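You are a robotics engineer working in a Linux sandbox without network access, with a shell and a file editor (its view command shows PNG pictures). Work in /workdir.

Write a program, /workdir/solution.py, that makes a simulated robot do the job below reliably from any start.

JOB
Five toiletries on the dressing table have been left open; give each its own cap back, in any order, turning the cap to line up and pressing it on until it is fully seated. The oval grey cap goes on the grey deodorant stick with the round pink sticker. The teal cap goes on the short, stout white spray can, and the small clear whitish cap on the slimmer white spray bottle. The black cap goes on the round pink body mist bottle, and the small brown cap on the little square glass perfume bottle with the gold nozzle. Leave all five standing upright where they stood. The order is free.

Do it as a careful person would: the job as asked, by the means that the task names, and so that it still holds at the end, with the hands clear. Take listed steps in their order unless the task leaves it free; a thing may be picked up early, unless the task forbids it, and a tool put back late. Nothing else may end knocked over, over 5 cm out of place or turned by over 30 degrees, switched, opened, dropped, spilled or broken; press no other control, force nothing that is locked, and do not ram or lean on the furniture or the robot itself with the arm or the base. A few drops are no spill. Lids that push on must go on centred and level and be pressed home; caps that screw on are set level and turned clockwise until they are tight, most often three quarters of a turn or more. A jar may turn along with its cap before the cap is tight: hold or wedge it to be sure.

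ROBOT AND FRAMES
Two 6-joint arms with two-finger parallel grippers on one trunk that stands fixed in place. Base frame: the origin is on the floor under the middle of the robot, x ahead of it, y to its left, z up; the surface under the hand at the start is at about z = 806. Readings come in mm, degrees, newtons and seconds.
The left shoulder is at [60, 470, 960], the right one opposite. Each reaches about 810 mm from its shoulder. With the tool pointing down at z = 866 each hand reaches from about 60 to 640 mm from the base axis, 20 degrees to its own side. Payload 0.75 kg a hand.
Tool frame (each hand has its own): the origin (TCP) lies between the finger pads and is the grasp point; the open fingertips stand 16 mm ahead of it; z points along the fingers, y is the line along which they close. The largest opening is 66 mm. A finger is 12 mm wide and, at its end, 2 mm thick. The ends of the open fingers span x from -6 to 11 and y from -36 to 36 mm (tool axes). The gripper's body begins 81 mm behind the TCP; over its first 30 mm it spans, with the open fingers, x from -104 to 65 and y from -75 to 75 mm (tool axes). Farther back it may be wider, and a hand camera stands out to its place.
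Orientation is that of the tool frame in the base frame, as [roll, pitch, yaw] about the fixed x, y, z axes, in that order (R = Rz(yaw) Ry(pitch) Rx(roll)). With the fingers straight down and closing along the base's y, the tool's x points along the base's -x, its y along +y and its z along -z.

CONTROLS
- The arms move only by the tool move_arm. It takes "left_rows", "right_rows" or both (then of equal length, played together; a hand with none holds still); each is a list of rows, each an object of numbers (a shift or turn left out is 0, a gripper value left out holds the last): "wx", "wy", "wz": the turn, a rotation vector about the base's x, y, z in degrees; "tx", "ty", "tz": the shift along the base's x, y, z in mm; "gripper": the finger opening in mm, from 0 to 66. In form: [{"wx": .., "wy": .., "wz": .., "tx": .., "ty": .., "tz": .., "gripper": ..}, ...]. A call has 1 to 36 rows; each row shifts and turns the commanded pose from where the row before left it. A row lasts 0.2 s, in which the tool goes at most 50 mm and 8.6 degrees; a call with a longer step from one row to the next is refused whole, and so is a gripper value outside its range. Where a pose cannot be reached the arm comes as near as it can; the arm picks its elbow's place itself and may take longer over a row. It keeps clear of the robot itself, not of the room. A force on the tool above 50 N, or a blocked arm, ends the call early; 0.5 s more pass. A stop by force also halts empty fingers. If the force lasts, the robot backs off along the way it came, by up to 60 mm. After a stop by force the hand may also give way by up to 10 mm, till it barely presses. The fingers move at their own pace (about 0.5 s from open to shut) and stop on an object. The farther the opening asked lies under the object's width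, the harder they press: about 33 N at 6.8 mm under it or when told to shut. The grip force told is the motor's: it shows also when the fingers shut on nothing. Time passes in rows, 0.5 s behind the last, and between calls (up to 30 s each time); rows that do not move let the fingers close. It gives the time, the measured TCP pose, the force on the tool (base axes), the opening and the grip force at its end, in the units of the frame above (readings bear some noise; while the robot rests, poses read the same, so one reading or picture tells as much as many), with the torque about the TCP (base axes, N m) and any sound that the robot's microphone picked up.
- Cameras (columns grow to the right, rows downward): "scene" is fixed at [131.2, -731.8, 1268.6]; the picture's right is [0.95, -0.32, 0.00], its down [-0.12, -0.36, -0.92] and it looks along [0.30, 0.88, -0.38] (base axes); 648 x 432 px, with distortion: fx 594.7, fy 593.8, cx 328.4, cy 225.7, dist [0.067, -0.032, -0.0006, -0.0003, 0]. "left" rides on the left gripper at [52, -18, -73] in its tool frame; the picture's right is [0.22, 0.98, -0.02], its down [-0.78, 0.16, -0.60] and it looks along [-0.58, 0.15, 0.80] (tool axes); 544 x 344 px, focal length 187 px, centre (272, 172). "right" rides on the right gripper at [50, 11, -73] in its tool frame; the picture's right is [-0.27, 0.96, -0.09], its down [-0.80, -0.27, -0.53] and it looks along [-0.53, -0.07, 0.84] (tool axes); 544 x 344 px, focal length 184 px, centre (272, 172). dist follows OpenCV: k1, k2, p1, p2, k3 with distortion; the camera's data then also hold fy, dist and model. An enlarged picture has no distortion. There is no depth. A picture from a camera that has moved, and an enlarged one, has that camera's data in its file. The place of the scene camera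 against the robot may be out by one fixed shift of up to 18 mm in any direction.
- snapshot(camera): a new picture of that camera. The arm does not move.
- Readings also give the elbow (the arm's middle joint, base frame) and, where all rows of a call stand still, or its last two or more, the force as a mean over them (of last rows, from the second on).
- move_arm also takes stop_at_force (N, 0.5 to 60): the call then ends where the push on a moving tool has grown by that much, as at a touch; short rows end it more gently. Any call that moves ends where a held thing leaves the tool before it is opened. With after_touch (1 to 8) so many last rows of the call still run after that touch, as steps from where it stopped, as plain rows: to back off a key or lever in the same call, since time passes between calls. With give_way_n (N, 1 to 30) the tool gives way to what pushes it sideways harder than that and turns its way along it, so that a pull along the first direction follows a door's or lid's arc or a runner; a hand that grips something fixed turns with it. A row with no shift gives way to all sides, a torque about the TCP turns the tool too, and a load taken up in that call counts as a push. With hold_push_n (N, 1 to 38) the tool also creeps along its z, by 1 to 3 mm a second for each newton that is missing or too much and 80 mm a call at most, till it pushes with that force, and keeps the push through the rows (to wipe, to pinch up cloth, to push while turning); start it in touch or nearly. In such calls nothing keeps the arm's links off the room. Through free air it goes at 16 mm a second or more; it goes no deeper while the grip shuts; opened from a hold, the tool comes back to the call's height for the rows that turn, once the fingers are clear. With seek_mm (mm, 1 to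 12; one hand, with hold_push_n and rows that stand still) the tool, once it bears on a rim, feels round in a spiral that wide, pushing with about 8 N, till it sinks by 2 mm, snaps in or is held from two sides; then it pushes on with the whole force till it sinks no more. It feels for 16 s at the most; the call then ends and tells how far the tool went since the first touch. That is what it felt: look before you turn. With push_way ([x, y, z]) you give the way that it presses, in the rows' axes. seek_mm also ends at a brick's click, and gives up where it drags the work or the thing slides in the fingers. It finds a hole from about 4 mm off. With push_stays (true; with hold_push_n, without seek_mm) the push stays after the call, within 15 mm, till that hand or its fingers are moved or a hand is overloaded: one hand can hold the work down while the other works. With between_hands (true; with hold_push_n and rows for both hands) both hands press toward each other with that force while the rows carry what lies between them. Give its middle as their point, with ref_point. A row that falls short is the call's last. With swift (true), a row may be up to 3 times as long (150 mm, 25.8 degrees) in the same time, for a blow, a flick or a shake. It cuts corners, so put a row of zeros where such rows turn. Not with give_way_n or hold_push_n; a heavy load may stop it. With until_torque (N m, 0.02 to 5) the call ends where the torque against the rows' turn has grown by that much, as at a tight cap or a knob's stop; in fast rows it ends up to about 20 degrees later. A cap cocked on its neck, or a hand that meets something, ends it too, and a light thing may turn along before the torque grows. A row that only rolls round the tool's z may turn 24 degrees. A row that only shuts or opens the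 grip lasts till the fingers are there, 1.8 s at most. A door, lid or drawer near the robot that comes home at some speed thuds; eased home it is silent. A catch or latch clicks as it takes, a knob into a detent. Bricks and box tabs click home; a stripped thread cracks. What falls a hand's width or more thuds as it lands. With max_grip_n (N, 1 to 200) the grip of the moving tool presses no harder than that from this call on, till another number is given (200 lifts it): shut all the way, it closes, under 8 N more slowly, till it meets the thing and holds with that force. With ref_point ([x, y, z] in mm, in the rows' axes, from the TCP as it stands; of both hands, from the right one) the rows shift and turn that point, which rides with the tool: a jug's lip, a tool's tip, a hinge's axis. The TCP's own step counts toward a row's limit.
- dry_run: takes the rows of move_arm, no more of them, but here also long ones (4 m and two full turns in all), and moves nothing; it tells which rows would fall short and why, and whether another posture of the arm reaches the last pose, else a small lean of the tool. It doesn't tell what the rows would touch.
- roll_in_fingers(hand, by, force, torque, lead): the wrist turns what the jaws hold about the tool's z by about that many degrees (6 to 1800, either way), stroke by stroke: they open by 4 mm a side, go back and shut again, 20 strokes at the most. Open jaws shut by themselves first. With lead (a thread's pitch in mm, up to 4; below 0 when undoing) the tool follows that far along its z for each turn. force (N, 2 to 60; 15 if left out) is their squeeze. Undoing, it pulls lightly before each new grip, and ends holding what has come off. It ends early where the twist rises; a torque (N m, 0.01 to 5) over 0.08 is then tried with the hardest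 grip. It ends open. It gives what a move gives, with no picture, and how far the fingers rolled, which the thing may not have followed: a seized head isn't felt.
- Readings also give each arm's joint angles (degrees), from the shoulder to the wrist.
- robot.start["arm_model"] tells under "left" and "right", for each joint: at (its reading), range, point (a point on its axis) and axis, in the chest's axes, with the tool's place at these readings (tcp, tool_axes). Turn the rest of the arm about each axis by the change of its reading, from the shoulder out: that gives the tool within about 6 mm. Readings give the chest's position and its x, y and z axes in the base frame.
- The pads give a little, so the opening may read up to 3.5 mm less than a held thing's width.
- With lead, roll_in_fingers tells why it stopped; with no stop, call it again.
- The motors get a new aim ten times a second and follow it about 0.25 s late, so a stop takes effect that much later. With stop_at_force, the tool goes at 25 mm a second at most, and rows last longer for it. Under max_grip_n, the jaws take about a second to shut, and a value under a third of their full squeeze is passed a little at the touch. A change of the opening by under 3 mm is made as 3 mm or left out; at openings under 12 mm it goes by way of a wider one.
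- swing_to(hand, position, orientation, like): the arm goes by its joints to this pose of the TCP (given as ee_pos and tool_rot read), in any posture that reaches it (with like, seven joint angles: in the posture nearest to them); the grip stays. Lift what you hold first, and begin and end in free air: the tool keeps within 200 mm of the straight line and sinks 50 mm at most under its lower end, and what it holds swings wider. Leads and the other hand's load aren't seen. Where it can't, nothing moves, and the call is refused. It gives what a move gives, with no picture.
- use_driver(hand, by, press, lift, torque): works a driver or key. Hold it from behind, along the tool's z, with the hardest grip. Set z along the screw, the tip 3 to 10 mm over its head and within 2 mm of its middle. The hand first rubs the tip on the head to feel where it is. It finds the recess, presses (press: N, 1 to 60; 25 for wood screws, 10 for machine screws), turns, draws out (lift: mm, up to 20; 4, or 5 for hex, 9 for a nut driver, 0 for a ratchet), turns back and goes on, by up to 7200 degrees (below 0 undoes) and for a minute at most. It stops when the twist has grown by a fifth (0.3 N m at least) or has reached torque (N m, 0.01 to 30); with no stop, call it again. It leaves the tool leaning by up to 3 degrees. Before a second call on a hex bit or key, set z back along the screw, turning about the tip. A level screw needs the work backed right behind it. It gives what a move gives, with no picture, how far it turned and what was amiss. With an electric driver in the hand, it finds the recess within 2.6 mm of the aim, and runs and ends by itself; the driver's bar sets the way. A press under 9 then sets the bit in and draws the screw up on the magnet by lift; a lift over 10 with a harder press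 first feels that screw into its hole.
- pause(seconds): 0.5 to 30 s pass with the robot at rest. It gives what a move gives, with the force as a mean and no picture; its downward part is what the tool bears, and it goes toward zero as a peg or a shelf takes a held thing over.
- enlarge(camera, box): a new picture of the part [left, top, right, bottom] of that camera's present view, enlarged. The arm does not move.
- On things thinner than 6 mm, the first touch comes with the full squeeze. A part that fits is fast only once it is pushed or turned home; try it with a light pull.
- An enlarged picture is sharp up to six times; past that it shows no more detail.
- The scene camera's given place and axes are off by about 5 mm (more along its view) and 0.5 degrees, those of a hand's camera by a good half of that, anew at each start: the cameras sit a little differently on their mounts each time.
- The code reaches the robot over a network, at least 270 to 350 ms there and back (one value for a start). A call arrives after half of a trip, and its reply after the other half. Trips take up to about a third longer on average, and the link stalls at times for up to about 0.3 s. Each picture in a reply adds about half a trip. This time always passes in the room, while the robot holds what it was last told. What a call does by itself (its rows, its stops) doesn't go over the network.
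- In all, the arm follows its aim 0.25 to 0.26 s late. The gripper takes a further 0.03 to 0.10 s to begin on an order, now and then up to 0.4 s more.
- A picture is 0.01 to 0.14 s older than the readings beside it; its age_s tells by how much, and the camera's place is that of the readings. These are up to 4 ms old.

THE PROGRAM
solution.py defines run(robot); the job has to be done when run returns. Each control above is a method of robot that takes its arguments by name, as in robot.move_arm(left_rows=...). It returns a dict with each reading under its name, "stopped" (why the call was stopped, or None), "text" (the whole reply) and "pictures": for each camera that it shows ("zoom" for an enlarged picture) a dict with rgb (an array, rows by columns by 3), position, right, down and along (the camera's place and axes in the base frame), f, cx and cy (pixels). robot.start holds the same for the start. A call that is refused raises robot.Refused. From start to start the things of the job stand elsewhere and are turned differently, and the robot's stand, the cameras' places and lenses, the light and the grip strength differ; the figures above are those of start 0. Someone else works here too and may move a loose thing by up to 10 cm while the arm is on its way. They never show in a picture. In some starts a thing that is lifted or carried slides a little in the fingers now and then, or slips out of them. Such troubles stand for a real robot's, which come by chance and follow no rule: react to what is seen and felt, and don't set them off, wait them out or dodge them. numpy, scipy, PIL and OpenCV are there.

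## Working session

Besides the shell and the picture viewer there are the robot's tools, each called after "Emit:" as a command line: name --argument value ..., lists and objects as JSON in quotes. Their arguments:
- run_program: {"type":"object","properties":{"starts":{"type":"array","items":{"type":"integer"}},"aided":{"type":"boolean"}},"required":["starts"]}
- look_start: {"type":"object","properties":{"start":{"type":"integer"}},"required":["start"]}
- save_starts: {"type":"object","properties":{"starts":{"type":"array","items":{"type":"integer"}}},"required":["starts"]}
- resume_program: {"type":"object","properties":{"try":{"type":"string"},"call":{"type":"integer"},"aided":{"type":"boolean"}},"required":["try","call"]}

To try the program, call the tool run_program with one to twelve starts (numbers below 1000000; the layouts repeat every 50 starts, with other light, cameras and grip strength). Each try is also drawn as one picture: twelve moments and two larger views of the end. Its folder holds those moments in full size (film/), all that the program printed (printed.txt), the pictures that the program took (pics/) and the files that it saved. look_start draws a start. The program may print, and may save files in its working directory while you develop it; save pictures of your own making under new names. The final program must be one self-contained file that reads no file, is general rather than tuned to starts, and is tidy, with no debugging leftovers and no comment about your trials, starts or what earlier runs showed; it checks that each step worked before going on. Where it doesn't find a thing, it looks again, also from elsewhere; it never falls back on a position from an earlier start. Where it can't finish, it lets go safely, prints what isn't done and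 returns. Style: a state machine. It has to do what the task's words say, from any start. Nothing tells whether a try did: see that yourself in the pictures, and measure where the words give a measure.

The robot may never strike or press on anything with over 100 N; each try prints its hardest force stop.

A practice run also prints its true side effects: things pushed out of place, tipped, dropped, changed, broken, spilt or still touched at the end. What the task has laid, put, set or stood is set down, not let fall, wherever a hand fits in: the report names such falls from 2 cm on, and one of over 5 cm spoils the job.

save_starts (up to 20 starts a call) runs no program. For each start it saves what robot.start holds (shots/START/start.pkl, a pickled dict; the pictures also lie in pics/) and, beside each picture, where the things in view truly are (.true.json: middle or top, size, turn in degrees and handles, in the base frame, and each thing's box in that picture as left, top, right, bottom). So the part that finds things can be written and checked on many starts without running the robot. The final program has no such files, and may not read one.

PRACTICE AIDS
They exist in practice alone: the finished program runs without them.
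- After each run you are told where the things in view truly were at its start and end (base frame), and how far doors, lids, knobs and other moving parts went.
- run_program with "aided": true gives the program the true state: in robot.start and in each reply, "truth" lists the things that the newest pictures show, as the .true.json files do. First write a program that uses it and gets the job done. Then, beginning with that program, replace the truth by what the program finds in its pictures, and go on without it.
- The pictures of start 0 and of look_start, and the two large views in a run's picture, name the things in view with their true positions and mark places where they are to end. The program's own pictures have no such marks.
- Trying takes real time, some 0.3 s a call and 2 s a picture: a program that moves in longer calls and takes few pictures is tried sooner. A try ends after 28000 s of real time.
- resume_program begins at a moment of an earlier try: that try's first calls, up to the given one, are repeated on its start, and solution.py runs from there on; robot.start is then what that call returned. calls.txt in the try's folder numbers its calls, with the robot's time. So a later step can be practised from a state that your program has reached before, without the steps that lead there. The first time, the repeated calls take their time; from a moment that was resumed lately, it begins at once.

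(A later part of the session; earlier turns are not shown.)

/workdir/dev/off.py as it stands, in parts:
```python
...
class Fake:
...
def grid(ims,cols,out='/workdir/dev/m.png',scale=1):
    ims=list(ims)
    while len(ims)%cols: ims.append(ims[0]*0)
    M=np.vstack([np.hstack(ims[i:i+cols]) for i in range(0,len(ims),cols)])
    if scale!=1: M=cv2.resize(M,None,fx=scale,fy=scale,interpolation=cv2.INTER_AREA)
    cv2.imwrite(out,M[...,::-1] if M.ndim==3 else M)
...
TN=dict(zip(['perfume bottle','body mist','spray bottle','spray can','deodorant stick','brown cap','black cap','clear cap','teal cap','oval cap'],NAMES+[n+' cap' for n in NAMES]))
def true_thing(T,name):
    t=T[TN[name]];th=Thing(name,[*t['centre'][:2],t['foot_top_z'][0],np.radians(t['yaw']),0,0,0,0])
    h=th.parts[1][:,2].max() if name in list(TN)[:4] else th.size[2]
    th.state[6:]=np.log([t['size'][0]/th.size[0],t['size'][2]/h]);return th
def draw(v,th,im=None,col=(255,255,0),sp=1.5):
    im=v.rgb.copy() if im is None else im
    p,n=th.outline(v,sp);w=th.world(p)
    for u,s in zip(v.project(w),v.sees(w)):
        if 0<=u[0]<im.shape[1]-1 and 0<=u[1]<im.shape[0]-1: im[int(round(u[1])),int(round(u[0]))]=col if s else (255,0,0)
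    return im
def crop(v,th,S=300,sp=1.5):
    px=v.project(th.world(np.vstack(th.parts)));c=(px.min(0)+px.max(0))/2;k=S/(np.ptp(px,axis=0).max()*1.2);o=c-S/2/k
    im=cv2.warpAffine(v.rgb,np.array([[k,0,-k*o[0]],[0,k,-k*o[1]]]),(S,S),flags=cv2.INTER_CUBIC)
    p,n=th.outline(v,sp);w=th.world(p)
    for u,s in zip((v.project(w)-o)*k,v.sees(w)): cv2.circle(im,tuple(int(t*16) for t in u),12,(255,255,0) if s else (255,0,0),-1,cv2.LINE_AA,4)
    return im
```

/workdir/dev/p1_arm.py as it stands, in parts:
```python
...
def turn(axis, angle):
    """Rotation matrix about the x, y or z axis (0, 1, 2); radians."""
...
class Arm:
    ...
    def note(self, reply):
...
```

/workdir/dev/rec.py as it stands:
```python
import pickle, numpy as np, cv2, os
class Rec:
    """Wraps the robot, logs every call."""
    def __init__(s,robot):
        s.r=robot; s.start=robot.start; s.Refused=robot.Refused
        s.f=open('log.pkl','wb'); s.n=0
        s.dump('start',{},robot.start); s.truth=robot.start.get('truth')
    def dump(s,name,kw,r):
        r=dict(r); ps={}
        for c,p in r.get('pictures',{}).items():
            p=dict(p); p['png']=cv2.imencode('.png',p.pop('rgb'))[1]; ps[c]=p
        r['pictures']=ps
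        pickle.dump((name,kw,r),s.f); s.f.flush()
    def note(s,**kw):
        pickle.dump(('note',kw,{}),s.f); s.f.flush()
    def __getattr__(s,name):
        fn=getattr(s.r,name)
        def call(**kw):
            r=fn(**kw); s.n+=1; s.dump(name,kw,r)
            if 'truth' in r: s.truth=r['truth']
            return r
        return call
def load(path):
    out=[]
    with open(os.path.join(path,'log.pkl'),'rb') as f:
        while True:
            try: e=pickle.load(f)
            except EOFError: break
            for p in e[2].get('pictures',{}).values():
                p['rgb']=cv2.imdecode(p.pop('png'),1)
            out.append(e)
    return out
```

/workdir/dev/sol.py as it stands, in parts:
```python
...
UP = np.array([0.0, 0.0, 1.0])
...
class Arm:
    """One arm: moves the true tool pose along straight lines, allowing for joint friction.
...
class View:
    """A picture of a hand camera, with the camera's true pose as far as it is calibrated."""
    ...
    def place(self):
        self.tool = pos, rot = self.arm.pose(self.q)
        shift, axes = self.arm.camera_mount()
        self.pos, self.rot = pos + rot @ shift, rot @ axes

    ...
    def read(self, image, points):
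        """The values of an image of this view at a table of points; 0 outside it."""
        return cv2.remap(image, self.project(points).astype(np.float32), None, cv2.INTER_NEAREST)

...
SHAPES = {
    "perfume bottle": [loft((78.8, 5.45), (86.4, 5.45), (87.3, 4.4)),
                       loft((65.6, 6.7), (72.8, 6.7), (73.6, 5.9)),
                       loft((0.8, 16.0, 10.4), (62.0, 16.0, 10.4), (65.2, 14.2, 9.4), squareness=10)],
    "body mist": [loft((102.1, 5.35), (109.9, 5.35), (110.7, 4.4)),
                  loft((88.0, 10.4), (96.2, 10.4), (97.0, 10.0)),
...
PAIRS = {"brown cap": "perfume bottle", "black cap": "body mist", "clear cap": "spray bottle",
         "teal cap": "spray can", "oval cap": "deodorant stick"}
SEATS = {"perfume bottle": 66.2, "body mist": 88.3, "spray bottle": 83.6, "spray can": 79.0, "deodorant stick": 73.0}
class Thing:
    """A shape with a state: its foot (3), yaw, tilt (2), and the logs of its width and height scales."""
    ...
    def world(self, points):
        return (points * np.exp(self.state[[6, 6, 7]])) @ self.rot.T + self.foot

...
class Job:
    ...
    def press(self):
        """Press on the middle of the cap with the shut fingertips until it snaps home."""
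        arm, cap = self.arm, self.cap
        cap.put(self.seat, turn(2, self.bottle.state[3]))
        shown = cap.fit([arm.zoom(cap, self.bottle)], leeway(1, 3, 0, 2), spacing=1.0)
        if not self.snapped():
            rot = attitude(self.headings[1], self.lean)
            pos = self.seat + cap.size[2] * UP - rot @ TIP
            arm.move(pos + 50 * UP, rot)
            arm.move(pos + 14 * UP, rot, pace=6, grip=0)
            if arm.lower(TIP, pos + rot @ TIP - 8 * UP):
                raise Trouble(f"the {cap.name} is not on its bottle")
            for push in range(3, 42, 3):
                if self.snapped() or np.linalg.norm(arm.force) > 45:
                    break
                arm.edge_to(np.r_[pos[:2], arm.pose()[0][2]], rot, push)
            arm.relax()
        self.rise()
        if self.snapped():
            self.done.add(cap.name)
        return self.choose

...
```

```bash
cd /workdir/dev; sed -i 's/arm.edge_to(np.r_\[pos\[:2\], arm.pose()\[0\]\[2\]\], rot, push)/arm.bear_down(pos, rot, push)/' p6_job.py
cat > build.py <<'E'
import glob,ast,builtins,re
src=''.join(open(f).read() for f in sorted(glob.glob('/workdir/dev/p[0-9]_*.py'))).rstrip()+'\n'
open('/workdir/dev/sol.py','w').write(src)
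import symtable
t=ast.parse(src)
defs={n.name for n in ast.walk(t) if isinstance(n,(ast.FunctionDef,ast.ClassDef))}
attrs=defs|{n.attr for n in ast.walk(t) if isinstance(n,ast.Attribute) and isinstance(n.ctx,ast.Store)}|{'ERROR_SIZES'}
for n in ast.walk(t):
    if isinstance(n,ast.Attribute) and re.search(r'(^|\.)(self|arm|cap|bottle|thing|view|job|shown|other)$',ast.unparse(n.value)) and n.attr not in attrs: print('ATTR?',n.lineno,ast.unparse(n))
top=symtable.symtable(src,'s','exec');G={s.get_name() for s in top.get_symbols() if s.is_assigned() or s.is_imported() or s.is_namespace()}|set(dir(builtins))
def walk(s):
    for y in s.get_symbols():
        if y.is_global() and y.get_name() not in G: print('NAME?',s.get_name(),y.get_name())
    for c in s.get_children(): walk(c)
walk(top)
for d in (G-set(dir(builtins)))|defs:
    if len(re.findall(r'\b'+d+r'\b',src))<2 and d!='run': print('unused',d)
for i,l in enumerate(src.split('\n')):
    if len(l)>120: print('long',i+1)
E
python3 build.py; cd ..; for s in 20 1; do awk '/MEASURE cpu.* brown/,/PRESS/' runs/019_start$s/out.txt | grep -v " n1 .*XX" | cut -c1-135 | grep -vE "spot (brown|perfume).* n1"; done
```

```text
NAME? top self
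NAME? scan find_things
unused TABLE_AREA
unused tint
unused likely_places
long 565
#73 MEASURE cpu15 brown cap right 10 [50.74 35.14] [ 31.38 -10.8  112.89   3.06  76.81  32.53]  65.9
   #77 spot perfume bottle n2 0.55 d[ 1.22  0.62 -2.06] ang[-68.21   0.     0.  ] sc[8.69 2.48]
   #79 spot perfume bottle n3 0.57 d[ 0.07 -0.05  0.1 ] ang[-68.51   0.     0.  ] sc[8.74 2.46]
   #83 spot brown cap n2 0.86 d[ 1.17  0.63 -2.05] ang[-72.   0.   0.] sc[9.07 2.72]
   #85 spot brown cap n3 0.86 d[ 0.31  0.47 -0.56] ang[-72.   0.   0.] sc[9.36 2.93]
#85 PICK cpu15 brown cap right 10 [50.74 35.14] [ 45.32  -6.95 115.09   6.85  61.56 -21.06]  65.9
   #89 spot brown cap n2 0.79 d[ 0.19 -0.12 -0.07] ang[-72.   0.   0.] sc[9.4  2.97]
   #91 spot brown cap n3 0.81 d[ 0.13 -0.02 -0.06] ang[-72.   0.   0.] sc[9.43 3.01]
   #93 spot brown cap n4 0.81 d[ 0.11 -0.13  0.02] ang[-72.   0.   0.] sc[9.45 3.05]
   #95 pick brown cap n1 0.80 d[1.08 1.27 0.02] ang[-72.2   -0.07   0.06] sc[9.45 3.05]
#96 CARRY cpu15 brown cap right 10 [50.74 35.14] [ 50.57   4.92 101.37   1.64  62.35   1.46] [ 4.04  0.59 25.89] 20.5
   #98 check_hold brown cap n1 0.82 d[ 0.01 -0.09 -0.05] ang[-87.5   0.5  -0.1] sc[9.45 3.05]
   #98 check_hold brown cap n1 0.88 d[ 0.3  -0.13 -0.35] ang[-87.5    0.61  -0.36] sc[9.45 3.05]
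   #100 check_hold brown cap n1 0.83 d[ 0.08 -0.07  0.02] ang[-87.83   0.01   0.29] sc[9.45 3.05]
   #100 check_hold brown cap n1 0.89 d[ 0.38 -0.14 -0.19] ang[-87.83  -0.19   0.17] sc[9.45 3.05]
   #100 spot perfume bottle n2 0.53 d[-0.08 -0.16  0.46] ang[-66.69   0.     0.  ] sc[8.69 2.47]
   #102 check_hold brown cap n1 0.80 d[ 0.01 -0.07 -0.03] ang[-87.76   0.04   0.16] sc[9.45 3.05]
   #102 check_hold brown cap n1 0.82 d[ 0.14 -0.12 -0.08] ang[-87.76   0.23  -0.19] sc[9.45 3.05]
   #102 spot perfume bottle n3 0.42 d[-0.42 -0.06  1.11] ang[-74.55   0.     0.  ] sc[8.66 2.49]
   #103 nudge e[-2.57 -1.01  6.04] F[ 0.1 -0.7  7.1]
   #104 nudge e[-1.97 -0.67  4.44] F[1.2 1.2 6.8]
   #105 nudge e[-1.4  -0.36  3.24] F[2.5 1.5 7.5]
   #106 nudge e[-0.79 -0.14 -0.45] F[1.8 1.3 7.4]
   #107 check_hold brown cap n1 0.83 d[0.05 0.02 0.02] ang[-87.71   0.01   0.26] sc[9.45 3.05]
   #107 check_hold brown cap n1 0.84 d[ 0.3   0.07 -0.03] ang[-87.71   0.13  -0.42] sc[9.45 3.05]
   #107 spot perfume bottle n4 0.43 d[-0.21 -0.22  0.27] ang[-74.73   0.     0.  ] sc[8.62 2.5 ]
#107 SET_ON cpu16 brown cap right 10 [50.74 35.14] [ 34.92  -2.65 121.82   1.53  49.59   1.18] [ 4.05  0.35 25.93] 20.5
   #108 nudge e[-1.13 -0.4  25.22] F[1.5 1.6 8.1]
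   #109 nudge e[-0.36 -0.12 22.33] F[2.2 2.5 5.8]
   #110 nudge e[-0.34 -0.51 20.65] F[2.3 1.9 6.6]
   #111 nudge e[ 0.46  0.03 19.45] F[1.8 0.3 8.5]
   #112 nudge e[ 0.94  0.54 18.34] F[ 2.3 -0.5 10.7]
   #113 nudge e[ 0.89  0.61 17.34] F[ 2.9  1.7 11.5]
   #114 HEARD click
   #114 nudge e[ 1.24  0.89 16.44] F[ 3.6  1.1 12.7]
   #115 nudge e[ 1.44  0.9  15.72] F[ 3.   3.  14.6]
   #116 nudge e[ 1.75  1.24 14.52] F[ 3.4  2.8 18.2]
   #117 nudge e[ 1.87  1.28 14.12] F[ 5.4  2.7 18.4]
   #118 nudge e[ 2.55  1.68 13.51] F[ 2.4  1.1 20.5]
   #120 HEARD thud
   #121 TRUTH square perfume bottle cap [519.0, -141.0, 816.0]->[525.0, -143.0, 811.0] tilt 180
#121 PRESS cpu16 brown cap right 10 [50.74 35.14] [ 34.98  -4.98 120.41   0.98  52.84   1.44]  40.3
#73 MEASURE cpu14 brown cap right 35 [-26.05  -0.4 ] [ 32.05  -6.02 121.57  -1.47  63.37  30.3 ]  66.0
   #77 spot perfume bottle n2 0.60 d[ 0.66  0.34 -0.99] ang[32.63 -0.   -0.  ] sc[-10.05 -11.14]
   #79 spot perfume bottle n3 0.59 d[-0.82 -0.48  0.39] ang[39.71 -0.   -0.  ] sc[-10.37 -11.35]
   #83 spot brown cap n2 0.80 d[ 2.93  1.18 -3.82] ang[-134.   -0.    0.] sc[ -9.98 -11.15]
   #85 spot brown cap n3 0.83 d[ 0.2   0.21 -0.55] ang[-134.   -0.    0.] sc[ -9.52 -10.92]
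#85 PICK cpu14 brown cap right 35 [-26.05  -0.4 ] [ 45.31   9.64 108.65   2.12  52.2  -22.39]  66.0
   #90 spot brown cap n2 0.91 d[ 0.08 -0.03 -0.08] ang[-134.   -0.    0.] sc[ -9.28 -11.01]
   #92 spot brown cap n3 0.86 d[ 0.03 -0.38 -0.14] ang[-134.   -0.    0.] sc[ -9.06 -11.04]
   #94 pick brown cap n1 0.88 d[0.15 0.31 0.01] ang[-133.99    0.01   -0.36] sc[ -9.06 -11.04]
#95 CARRY cpu15 brown cap right 35 [-26.05  -0.4 ] [ 64.37  26.12  90.78 -41.58  66.88 105.25] [13.32  0.07 22.19] 17.2
   #98 check_hold brown cap n1 0.86 d[ 0.02 -0.01  0.03] ang[-108.88    0.31    0.26] sc[ -9.06 -11.04]
   #98 check_hold brown cap n1 0.87 d[-0.18  0.02  0.09] ang[-108.88    0.46    1.22] sc[ -9.06 -11.04]
   #100 check_hold brown cap n1 0.81 d[ 0.01 -0.03  0.03] ang[-108.36   -0.13   -0.3 ] sc[ -9.06 -11.04]
   #100 check_hold brown cap n1 0.82 d[-0.25 -0.02  0.11] ang[-108.36    0.09    0.78] sc[ -9.06 -11.04]
   #100 spot perfume bottle n2 0.60 d[-0.54  0.14  0.41] ang[29.19 -0.   -0.  ] sc[-10.32 -11.37]
   #101 nudge e[ 1.76 -0.24  8.53] F[1.2 3.3 6.2]
   #102 nudge e[ 0.75 -0.64  7.16] F[1.3 1.7 5.6]
   #103 nudge e[ 0.06 -0.54  5.12] F[1.7 1.8 5.9]
   #104 nudge e[ 0.34 -0.4   3.16] F[1.3 1.4 5.7]
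   #105 nudge e[ 0.73 -0.06  0.35] F[1.6 2.8 5.5]
   #106 check_hold brown cap n1 0.77 d[ 0.02 -0.03  0.05] ang[-108.42   -0.15   -0.42] sc[ -9.06 -11.04]
   #106 check_hold brown cap n1 0.78 d[-0.23 -0.03  0.17] ang[-108.42   -0.01    0.56] sc[ -9.06 -11.04]
   #106 spot perfume bottle n3 0.60 d[ 0.1  -0.01  0.  ] ang[27.99 -0.   -0.  ] sc[-10.29 -11.4 ]
#106 SET_ON cpu15 brown cap right 35 [-26.05  -0.4 ] [ 60.34  14.73 124.96 -60.93  35.06 106.51] [13.21 -0.   22.13] 17.1
   #107 nudge e[ 0.93 -0.07 24.14] F[1.2 2.6 6.3]
   #108 nudge e[ 0.15 -0.24 21.51] F[1.2 1.6 5.2]
   #109 nudge e[ 0.15 -0.07 19.17] F[1.6 2.  5.5]
   #110 nudge e[ 0.23 -0.09 17.52] F[0.4 1.2 6. ]
   #111 nudge e[ 0.43  0.18 15.27] F[0.9 2.6 6.4]
   #112 nudge e[ 0.68 -0.21 14.22] F[0.8 0.6 7. ]
   #113 nudge e[ 1.02  0.1  13.36] F[0.3 1.5 8.7]
   #114 HEARD click
   #114 nudge e[ 1.25  0.5  12.11] F[2.2 0.7 9.6]
   #115 nudge e[-0.29 -0.37  7.6 ] F[2.8 3.8 6.4]
   #116 nudge e[-0.82 -0.13  5.84] F[2.3 2.4 6.8]
   #117 nudge e[-0.68 -0.03  3.59] F[1.4 1.1 5.6]
   #118 nudge e[0.22 0.36 2.86] F[-0.5  0.6  7.5]
   #119 nudge e[1.19 1.3  2.69] F[1.1 3.3 9.8]
#122 PRESS cpu15 brown cap right 35 [-26.05  -0.4 ] [ 60.52  12.16 124.31 -57.06  36.37 101.57]  37.1
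```

```bash
cd /workdir/dev; cat >> off.py <<'E'
import glob
def rerun(path):
    """views (placed with the run's final calibration), each with .state (job state note), .fits (notes after it), .T truth"""
    L=load(path if '/' in path else '/workdir/runs/'+path);rb=Fake(L[0][2]);arms={s:Arm(rb,s) for s in ('left','right')};V=[];T={};n=-1;st=None
    for name,kw,r in L:
        if name=='note':
            if 'errors' in kw: st=kw
            elif V: V[-1].fits.append(kw)
            continue
        n+=1
        for t in r.get('truth',[]): T[t['name']]=t
        if 'left_ee_pos' in r:
            for a in arms.values(): a.note(r)
        if name in('snapshot','enlarge') and kw['camera']!='scene':
            v=View(arms[kw['camera']],list(r['pictures'].values())[0]);v.i,v.kind,v.st,v.fits,v.T=n,name,st,[],dict(T);V.append(v)
    for a,e in zip(arms.values(),st['errors']): a.errors=e
    for v in V: v.place()
    return V
def lastfit(v,name,who=None):
    f=[k for k in v.fits if k.get('name')==name and who in (None,k['fit'])]
    return Thing(name,f[0 if who=='check_hold' else -1]['state']) if f else None
E
cat > v3.py <<'E'
from off import *
ims=[]
for s in (20,1,11,0):
    V=rerun(f'019_start{s}');W=[v for v in V if v.st['state']=='carry' and v.st['cap']=='brown cap']
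    M=[v for v in V if v.st['state']=='measure' and lastfit(v,'perfume bottle')]
    for v in (M[-1],W[0],W[-1]):
        im=draw(v,lastfit(v,'perfume bottle'))
        if v in W: im=draw(v,lastfit(v,'brown cap','check_hold'),im,(0,255,0))
        ims.append(cv2.resize(im,(544,344)))
grid(ims,3)
E
python3 v3.py
```

```text
(no output)
```

View /workdir/dev/m.png

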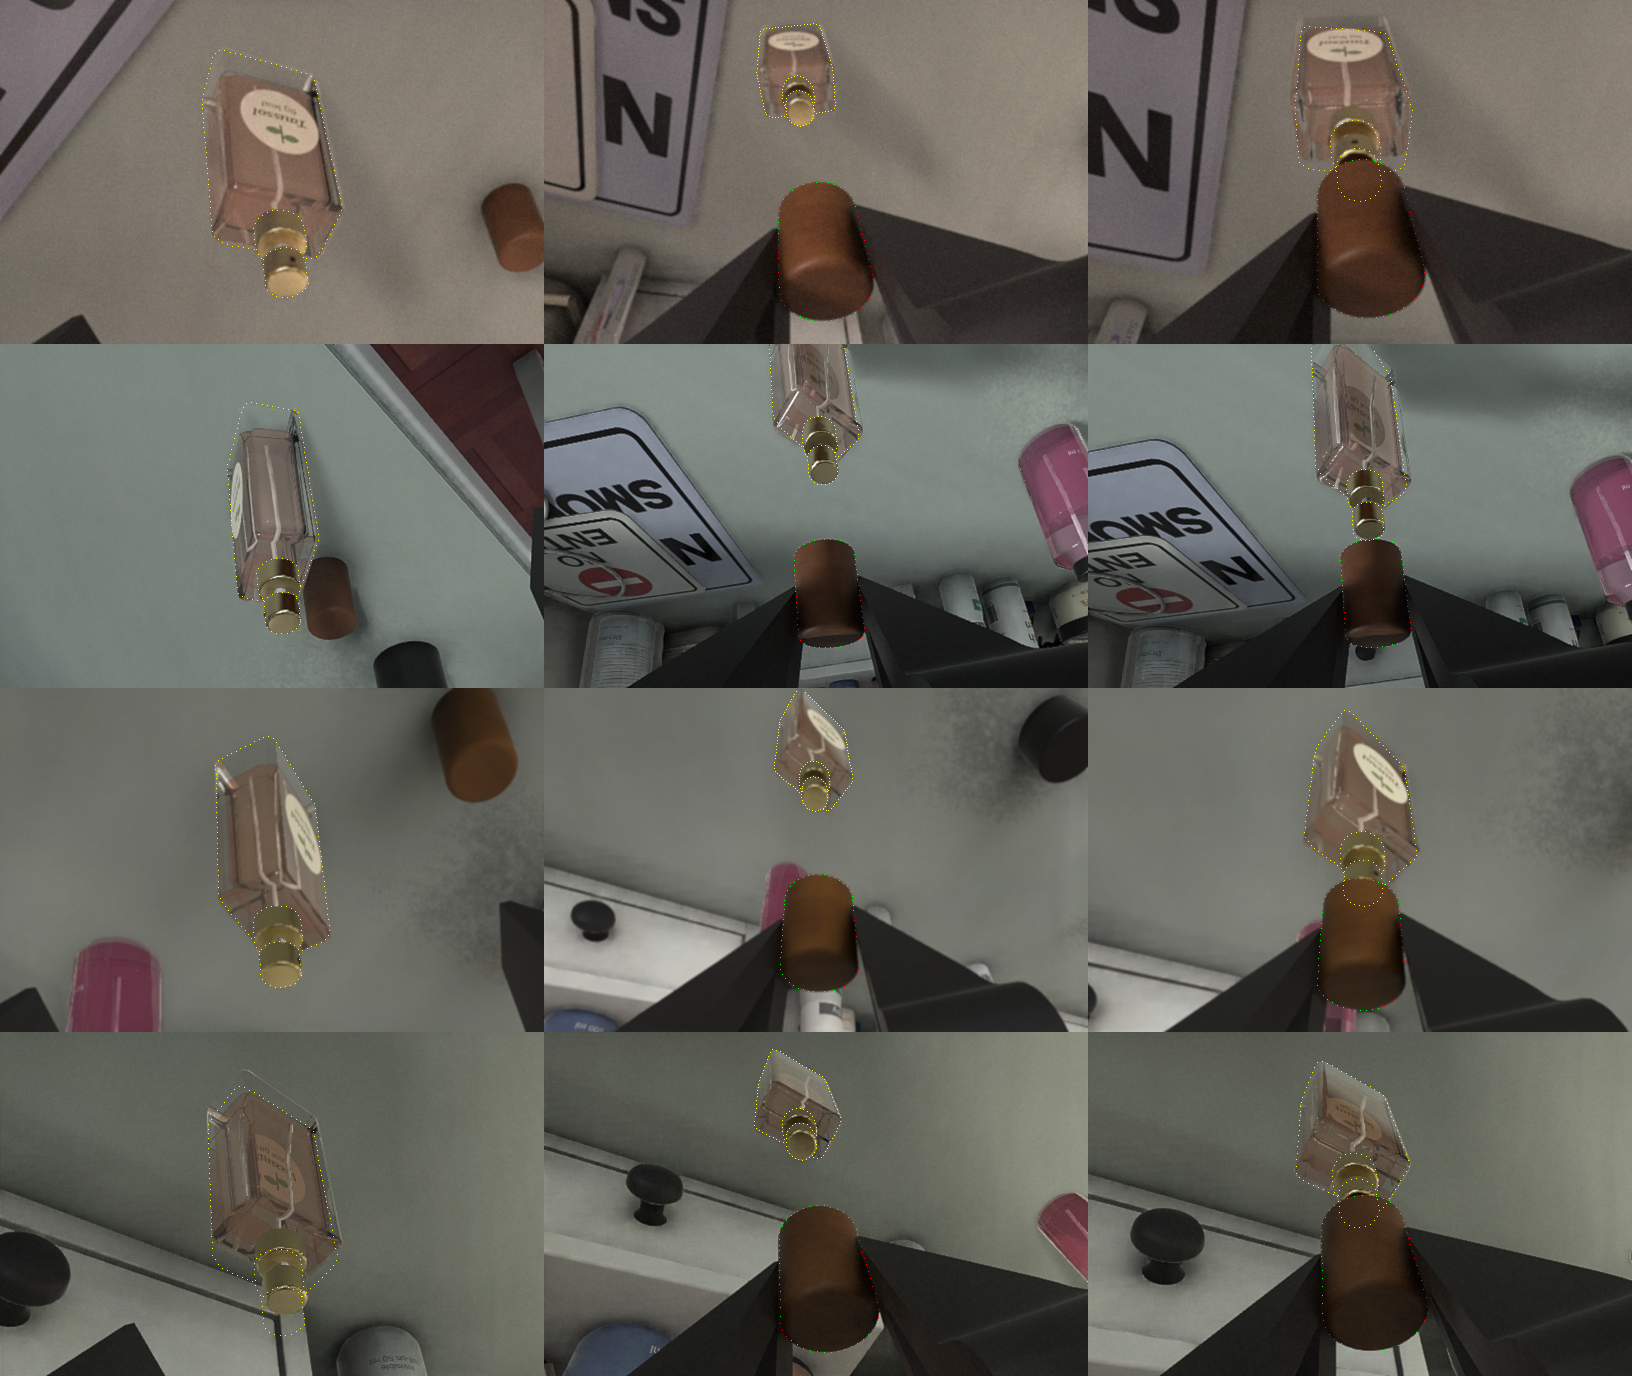

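```bash
cd /workdir/dev; cat > rel.py <<'E'
from off import *
for p in sorted(sum((glob.glob(f'/workdir/runs/{a}*') for a in sys.argv[1:]),[])):
    V=rerun(p)
    for c,b in PAIRS.items():
        W=[v for v in V if v.st['state']=='carry' and v.st['cap']==c and lastfit(v,b)]
        if not W: continue
        B=lastfit(W[-1],b);R=turn(2,np.arctan2(-W[-1].tool[1][0,1],W[-1].tool[1][1,1]));tb=true_thing(W[-1].T,b)
        ec=np.mean([lastfit(v,c,'check_hold').world(UP*SHAPES[c][-1][:,2].max()/2)-v.T[TN[c]]['centre'] for v in W[-3:]],0)
        eb=B.world(UP*SEATS[b])-tb.world(UP*SEATS[b]);C=lastfit(W[-1],c,'check_hold')
        print(p[-11:],c[:5],'cap',ec@R,'bot',eb@R,'rel',(ec-eb)@R,'sc',C.state[6:]*100,B.state[6:]*100,tb.state[6:]*100,'tilt',W[-1].T[TN[c]]['tilt'])
E
python3 rel.py 017 019; cd ..; for s in 11 0 3; do awk '/SET_ON cpu.* brown/,/PRESS/' runs/019_start$s/out.txt | cut -c1-100|sed 's/nudge//'; done
```

```text
/017_start4 black cap [ 2.55  1.64 -1.34] bot [ 2.65  1.02 -1.63] rel [-0.1   0.63  0.29] sc [-7.47 -5.68] [-7.79 -5.76] [-8.46 -5.29] tilt 0
/017_start4 clear cap [ 1.19  1.1  -0.27] bot [ 2.55  1.63 -1.76] rel [-1.36 -0.53  1.5 ] sc [-6.56 -5.95] [-6.72 -6.02] [-8.43 -5.63] tilt 4
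/017_start4 teal  cap [-0.98  0.82 -1.58] bot [-1.64  0.81 -1.56] rel [ 0.66  0.01 -0.02] sc [-6.25 -6.09] [-5.45 -5.81] [-8.1  -4.59] tilt 0
/017_start4 oval  cap [-0.83 -0.32 -1.11] bot [-1.37 -0.71 -1.04] rel [ 0.54  0.39 -0.07] sc [-8.79 -6.2 ] [-9.26 -6.29] [-8.31 -4.42] tilt 0
/019_start0 brown cap [-4.32  2.97  3.23] bot [-5.35  3.44  6.22] rel [ 1.03 -0.47 -2.99] sc [4.29 5.  ] [1.79 4.32] [6.06 5.81] tilt 0
/019_start1 brown cap [-5.    2.25  1.18] bot [-6.48  2.19  4.13] rel [ 1.48  0.06 -2.96] sc [ -9.06 -11.04] [-10.29 -11.4 ] [ -6.45 -10.9 ] tilt 0
/019_start1 black cap [-1.57  4.83  1.7 ] bot [-0.66  4.99 -0.48] rel [-0.91 -0.16  2.18] sc [-9.02 -3.63] [-8.41 -3.36] [-8.46 -3.14] tilt 1
/019_start1 clear cap [-5.84 -2.99  2.66] bot [-4.12 -2.66  1.08] rel [-1.71 -0.33  1.58] sc [-7.87 -3.25] [-8.24 -3.63] [-8.43 -3.39] tilt 3
019_start11 brown cap [ 2.82 -0.63  2.97] bot [ 5.2  -1.56  0.45] rel [-2.38  0.93  2.51] sc [ 8.53 -2.54] [ 8.27 -3.33] [ 8.96 -0.82] tilt 0
019_start20 brown cap [-4.22 -0.43 -4.64] bot [-0.1  -0.35 -3.36] rel [-4.12 -0.08 -1.27] sc [9.45 3.05] [8.62 2.5 ] [8.96 3.21] tilt 1
019_start20 black cap [ 0.51 -0.88 -4.31] bot [ 0.7  -1.07 -3.72] rel [-0.19  0.18 -0.59] sc [ 4.38 -0.73] [ 2.73 -1.39] [2.67 0.  ] tilt 10
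019_start25 brown cap [3.09 6.4  1.21] bot [4.09 5.29 0.04] rel [-1.    1.12  1.17] sc [2.92 0.77] [ 1.63 -0.1 ] [3.08 1.88] tilt 0
/019_start3 brown cap [ 0.11 -0.97 -1.49] bot [ 1.06 -0.89 -1.72] rel [-0.95 -0.08  0.23] sc [-5.02  0.05] [-7.   -0.79] [-6.45 -0.82] tilt 0
/019_start7 brown cap [3.93 1.35 0.23] bot [ 3.83 -0.02  0.23] rel [ 0.09  1.37 -0.  ] sc [5.98 3.38] [5.14 2.93] [6.06 4.52] tilt 0
/019_start9 brown cap [-4.42  5.03  2.02] bot [-3.99  5.03  1.24] rel [-0.43  0.    0.78] sc [ -5.76 -12.32] [ -7.58 -12.92] [-3.17 -7.91] tilt 2
#107 SET_ON cpu15 brown cap right 15 [-3.32 32.07] [ 30.37   2.68 113.84   2.87  50.17   1.54] [ 7.7
   #108  e[ 1.08  0.25 23.6 ] F[2.9 0.1 7.2]
   #109  e[ 1.26  1.2  22.53] F[5.2 0.1 9.2]
   #110  e[ 1.81  1.29 21.64] F[ 5.3  1.4 12.1]
   #111  e[ 2.2   1.72 20.77] F[ 8.   4.5 14.8]
   #112  e[ 2.78  1.85 19.79] F[ 9.5  5.2 16.7]
   #113 HEARD click
   #113  e[ 3.07  2.16 19.41] F[ 9.9  5.7 17.3]
   #114  e[ 3.19  2.22 18.95] F[10.7  5.6 18.2]
   #117 TRUTH square perfume bottle cap [377.0, -191.0, 831.0]->[379.0, -219.0, 825.0] tilt 88
#117 PRESS cpu15 brown cap right 15 [-3.32 32.07] [ 30.77   0.14 111.36   2.62  54.97   2.07]  40.5
#108 SET_ON cpu16 brown cap right 10 [45.23 37.34] [ 21.64  16.52  92.2    2.54  60.19 -16.33] [ 6.5
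   #109  e[-0.15  0.15 27.35] F[1.1 0.5 5.7]
   #110  e[-0.47 -0.17 24.63] F[5.  1.5 5.6]
   #111  e[-0.07 -0.07 23.43] F[1.3 1.  6.9]
   #112  e[ 0.44  0.13 20.83] F[2.7 1.5 7.5]
   #113  e[ 0.35  0.03 19.13] F[3.9 1.2 6.5]
   #114  e[-0.74 -0.56 16.43] F[4.  1.7 6.7]
   #115  e[-0.07 -0.3  14.34] F[0.5 0.1 5.8]
   #116  e[ 0.44 -0.2  12.74] F[0.8 0.2 5.9]
   #117  e[-0.02 -0.37 11.03] F[3.4 0.6 5.8]
   #118  e[-0.94 -0.7   7.93] F[4.8 1.4 6.9]
   #119  e[-0.33 -0.4   6.23] F[-0.1  0.7  5.8]
   #120  e[-0.39 -0.07  4.62] F[ 1.6 -0.4  5.5]
   #121  e[-0.01 -0.09  3.31] F[3.5 1.2 6.6]
   #122  e[1.03 0.45 2.17] F[3.6 1.8 9.8]
   #123  e[2.18 0.79 2.04] F[ 7.6  2.6 12.5]
   #124  e[3.46 1.06 1.9 ] F[11.2  4.4 16.5]
#127 PRESS cpu16 brown cap right 10 [45.23 37.34] [ 21.71  16.32  90.16   2.26  62.06 -16.14]  40.0
#108 SET_ON cpu15 brown cap right 15 [49.37 59.01] [ 42.13  38.65  62.21   5.76  64.87 -16.46] [ 6.8
   #109  e[-0.13  0.01 24.21] F[3.3 3.2 5.7]
   #110  e[-0.23  0.11 22.7 ] F[3.6 3.9 6.1]
   #111  e[-0.33 -0.06 19.69] F[-2.2 -1.6  4.6]
   #112  e[ 0.14  0.61 17.9 ] F[2.7 2.4 5.4]
   #113  e[-0.2  -0.03 14.19] F[4.2 3.3 6.2]
   #114  e[ 0.02  0.31 13.49] F[2.4 0.7 4.9]
   #115  e[-0.92 -0.32 10.3 ] F[4.3 3.8 6.1]
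   #116  e[-1.13 -1.12  6.79] F[-5.5 -5.7  4.5]
   #117  e[-0.72 -0.38  5.98] F[-6.1 -4.8  4.3]
   #118  e[-0.66 -0.12  3.88] F[-6.4 -5.8  3.5]
   #119  e[-0.24  0.22  2.27] F[-3.5 -3.   4.9]
   #120  e[0.74 1.41 1.07] F[0.7 1.  5.2]
   #121  e[0.96 1.26 0.07] F[5.5 6.1 7.3]
#124 PRESS cpu15 brown cap right 15 [49.37 59.01] [ 42.16  39.12  59.76   5.78  67.19 -16.26]  37.8
```

```bash
cd /workdir/dev; cat > v3.py <<'E'
from off import *
ims=[]
for s in (20,11):
    V=rerun(f'019_start{s}');W=[v for v in V if v.st['state'] in('carry','pick','measure') and v.st['cap']=='brown cap' and v.fits]
    for v in W:
        C=lastfit(v,'brown cap','check_hold') or lastfit(v,'brown cap');B=lastfit(v,'perfume bottle')
        print(v.i,v.st['state'],C and C.world(UP*14.95)-v.T[TN['brown cap']]['centre'],B and B.foot-true_thing(v.T,'perfume bottle').foot)
    for v in W[-3:]:
        B=lastfit(v,'perfume bottle');ims.append(crop(v,B,520,0.8))
grid(ims,3)
E
python3 v3.py
```

```text
75 measure None [-5.06 -1.1  -1.43]
77 measure None [-3.31 -2.07 -3.3 ]
79 measure None [-3.35 -2.12 -3.51]
81 measure [-4.53 -1.33 -2.28] None
83 measure [-3.47 -1.84 -4.25] None
85 measure [-3.4  -1.86 -4.57] None
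87 pick [-3.75 -2.36 -3.68] None
89 pick [-3.87 -2.18 -3.81] None
91 pick [-3.89 -2.07 -3.97] None
93 pick [-3.91 -2.   -4.05] None
95 pick [-3.64 -2.04 -4.22] None
98 carry [-2.29 -3.21 -4.43] [-2.64 -2.29 -5.99]
100 carry [-2.47 -2.88 -4.78] [-2.75 -2.14 -5.42]
102 carry [-3.74 -3.   -4.94] [ 0.26 -0.33 -3.67]
107 carry [-3.41 -2.46 -4.19] [ 0.12 -0.35 -2.88]
75 measure None [4.34 1.5  2.85]
77 measure None [3.25 1.2  4.79]
79 measure None [3.44 1.23 4.84]
81 measure [2.32 1.26 3.58] None
83 measure [2.9  0.91 2.52] None
85 measure [3.13 0.9  2.27] None
87 pick [2.85 1.12 2.27] None
89 pick [2.57 1.06 3.01] None
91 pick [2.6  0.92 2.84] None
93 pick [2.63 0.82 2.72] None
95 pick [2.78 0.68 2.56] None
98 carry [1.82 0.59 3.29] [3.96 1.54 3.34]
100 carry [2.53 0.7  2.72] [ 7.65  2.16 -0.93]
102 carry [2.55 1.16 2.88] [6.12 1.68 0.58]
107 carry [3.08 1.07 3.3 ] [5.23 1.46 2.08]
```

View /workdir/dev/m.png

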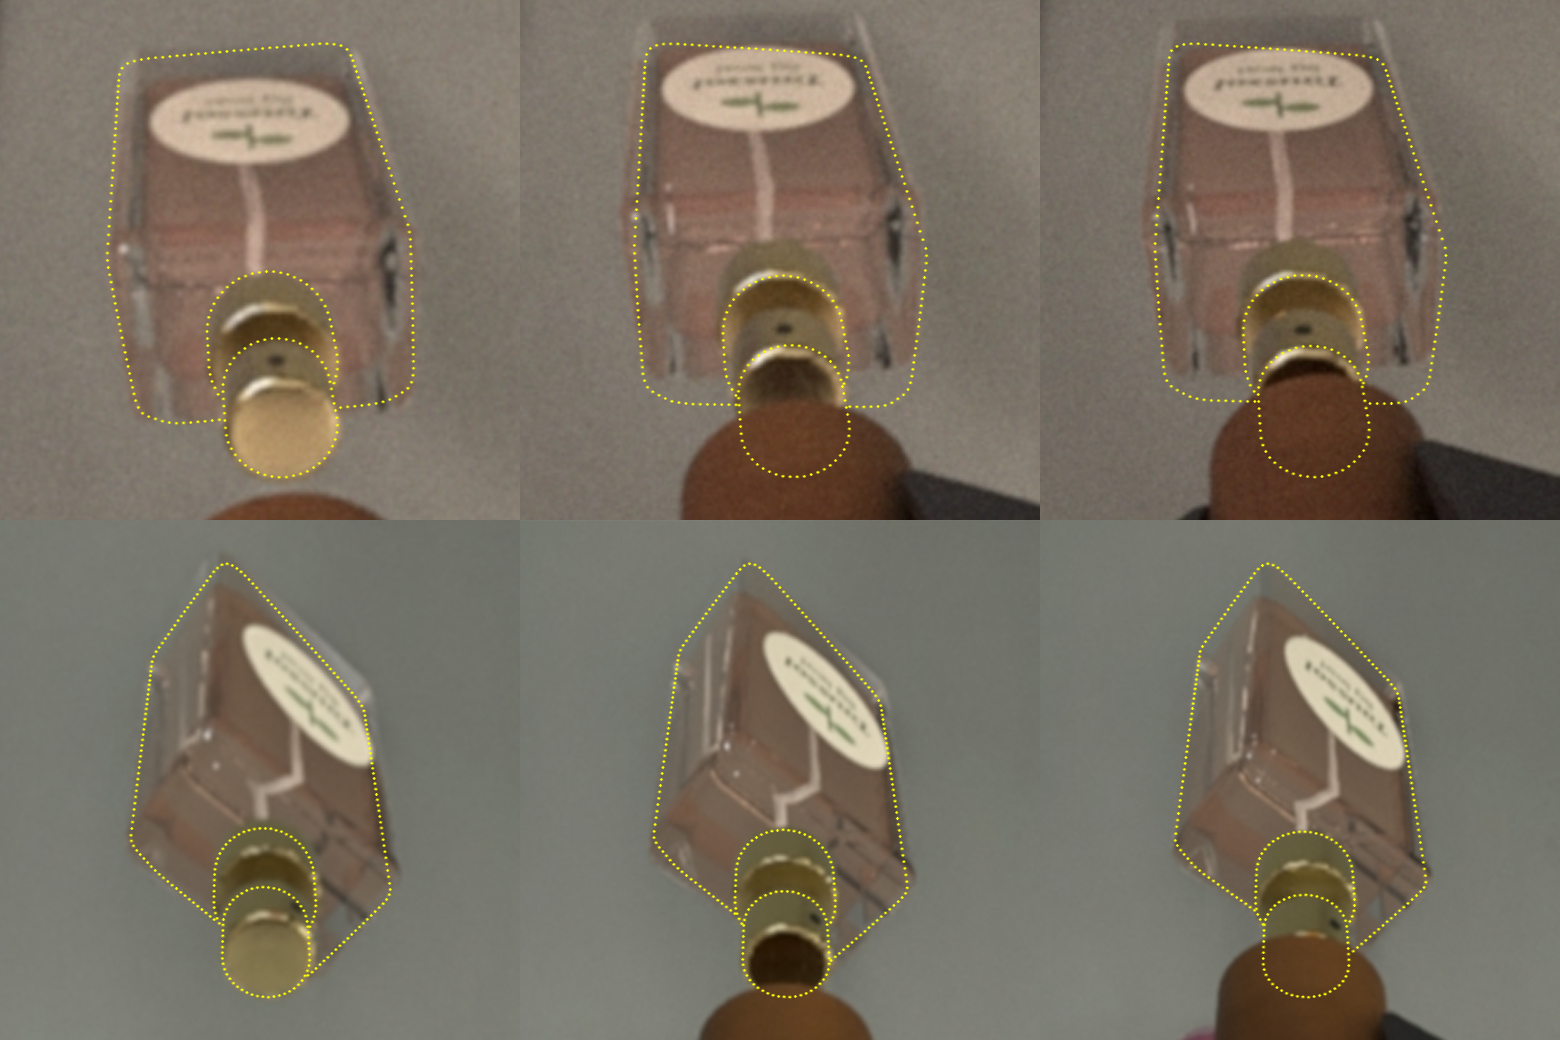

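```bash
cd /workdir/dev; cat > v3.py <<'E'
from off import *
ims=[]
for r,c in (('017_start4','clear cap'),('019_start1','clear cap'),('019_start20','black cap')):
    V=rerun(r);W=[v for v in V if v.st['state'] in('carry','pick') and v.st['cap']==c and v.fits]
    print([(v.i,v.T[TN[c]]['tilt'],v.width) for v in W])
    k=[v.st['state'] for v in W].index('carry')
    for v in (W[k-2],W[k-1],W[k],W[-1]):
        C=lastfit(v,c,'check_hold') or lastfit(v,c);ims.append(crop(v,C,400,1.5))
grid(ims,4)
E
python3 v3.py; awk '/CARRY cpu.* black/,/SET_ON/' ../runs/019_start20/out.txt | grep check_h | cut -c1-120
```

```text
[(170, 0, 39.0), (172, 0, 39.0), (174, 0, 39.0), (176, 0, 39.0), (178, 0, 19.0), (181, 0, 19.0), (183, 3, 19.0), (185, 4, 19.0)]
[(205, 0, 39.0), (207, 0, 39.0), (209, 0, 39.0), (211, 0, 39.0), (213, 0, 19.4), (216, 1, 19.4), (218, 2, 19.4), (220, 3, 19.4), (226, 3, 19.4)]
[(151, 0, 53.0), (153, 0, 53.0), (155, 0, 53.0), (157, 0, 53.0), (159, 0, 28.9), (162, 1, 28.9), (164, 5, 28.9), (166, 11, 28.9), (171, 10, 28.9)]
   #162 check_hold black cap n1 0.47 d[ 0.01 -0.04  0.05] ang[-65.38   0.21  -0.13] sc[ 4.38 -0.73]
   #162 check_hold black cap n1 0.60 d[ 0.   -0.37  1.03] ang[-65.38  -5.09  -2.06] sc[ 4.38 -0.73]
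   #164 check_hold black cap n1 0.46 d[-0.05  0.02 -0.07] ang[-64.71  -0.38  -0.03] sc[ 4.38 -0.73]
   #164 check_hold black cap n1 0.61 d[0.7  0.06 0.3 ] ang[-64.71  -0.82  -7.82] sc[ 4.38 -0.73]
   #166 check_hold black cap n1 0.55 d[ 0.1  -0.02  0.1 ] ang[-64.14   0.19  -0.31] sc[ 4.38 -0.73]
   #166 check_hold black cap n1 0.67 d[0.41 0.72 0.1 ] ang[-64.14   3.64  -0.68] sc[ 4.38 -0.73]
   #171 check_hold black cap n1 0.60 d[-0.14  0.09 -0.14] ang[-64.08   3.26  -1.09] sc[ 4.38 -0.73]
   #171 check_hold black cap n1 0.66 d[-0.14  0.31 -0.6 ] ang[-64.08   4.3   -0.16] sc[ 4.38 -0.73]
```

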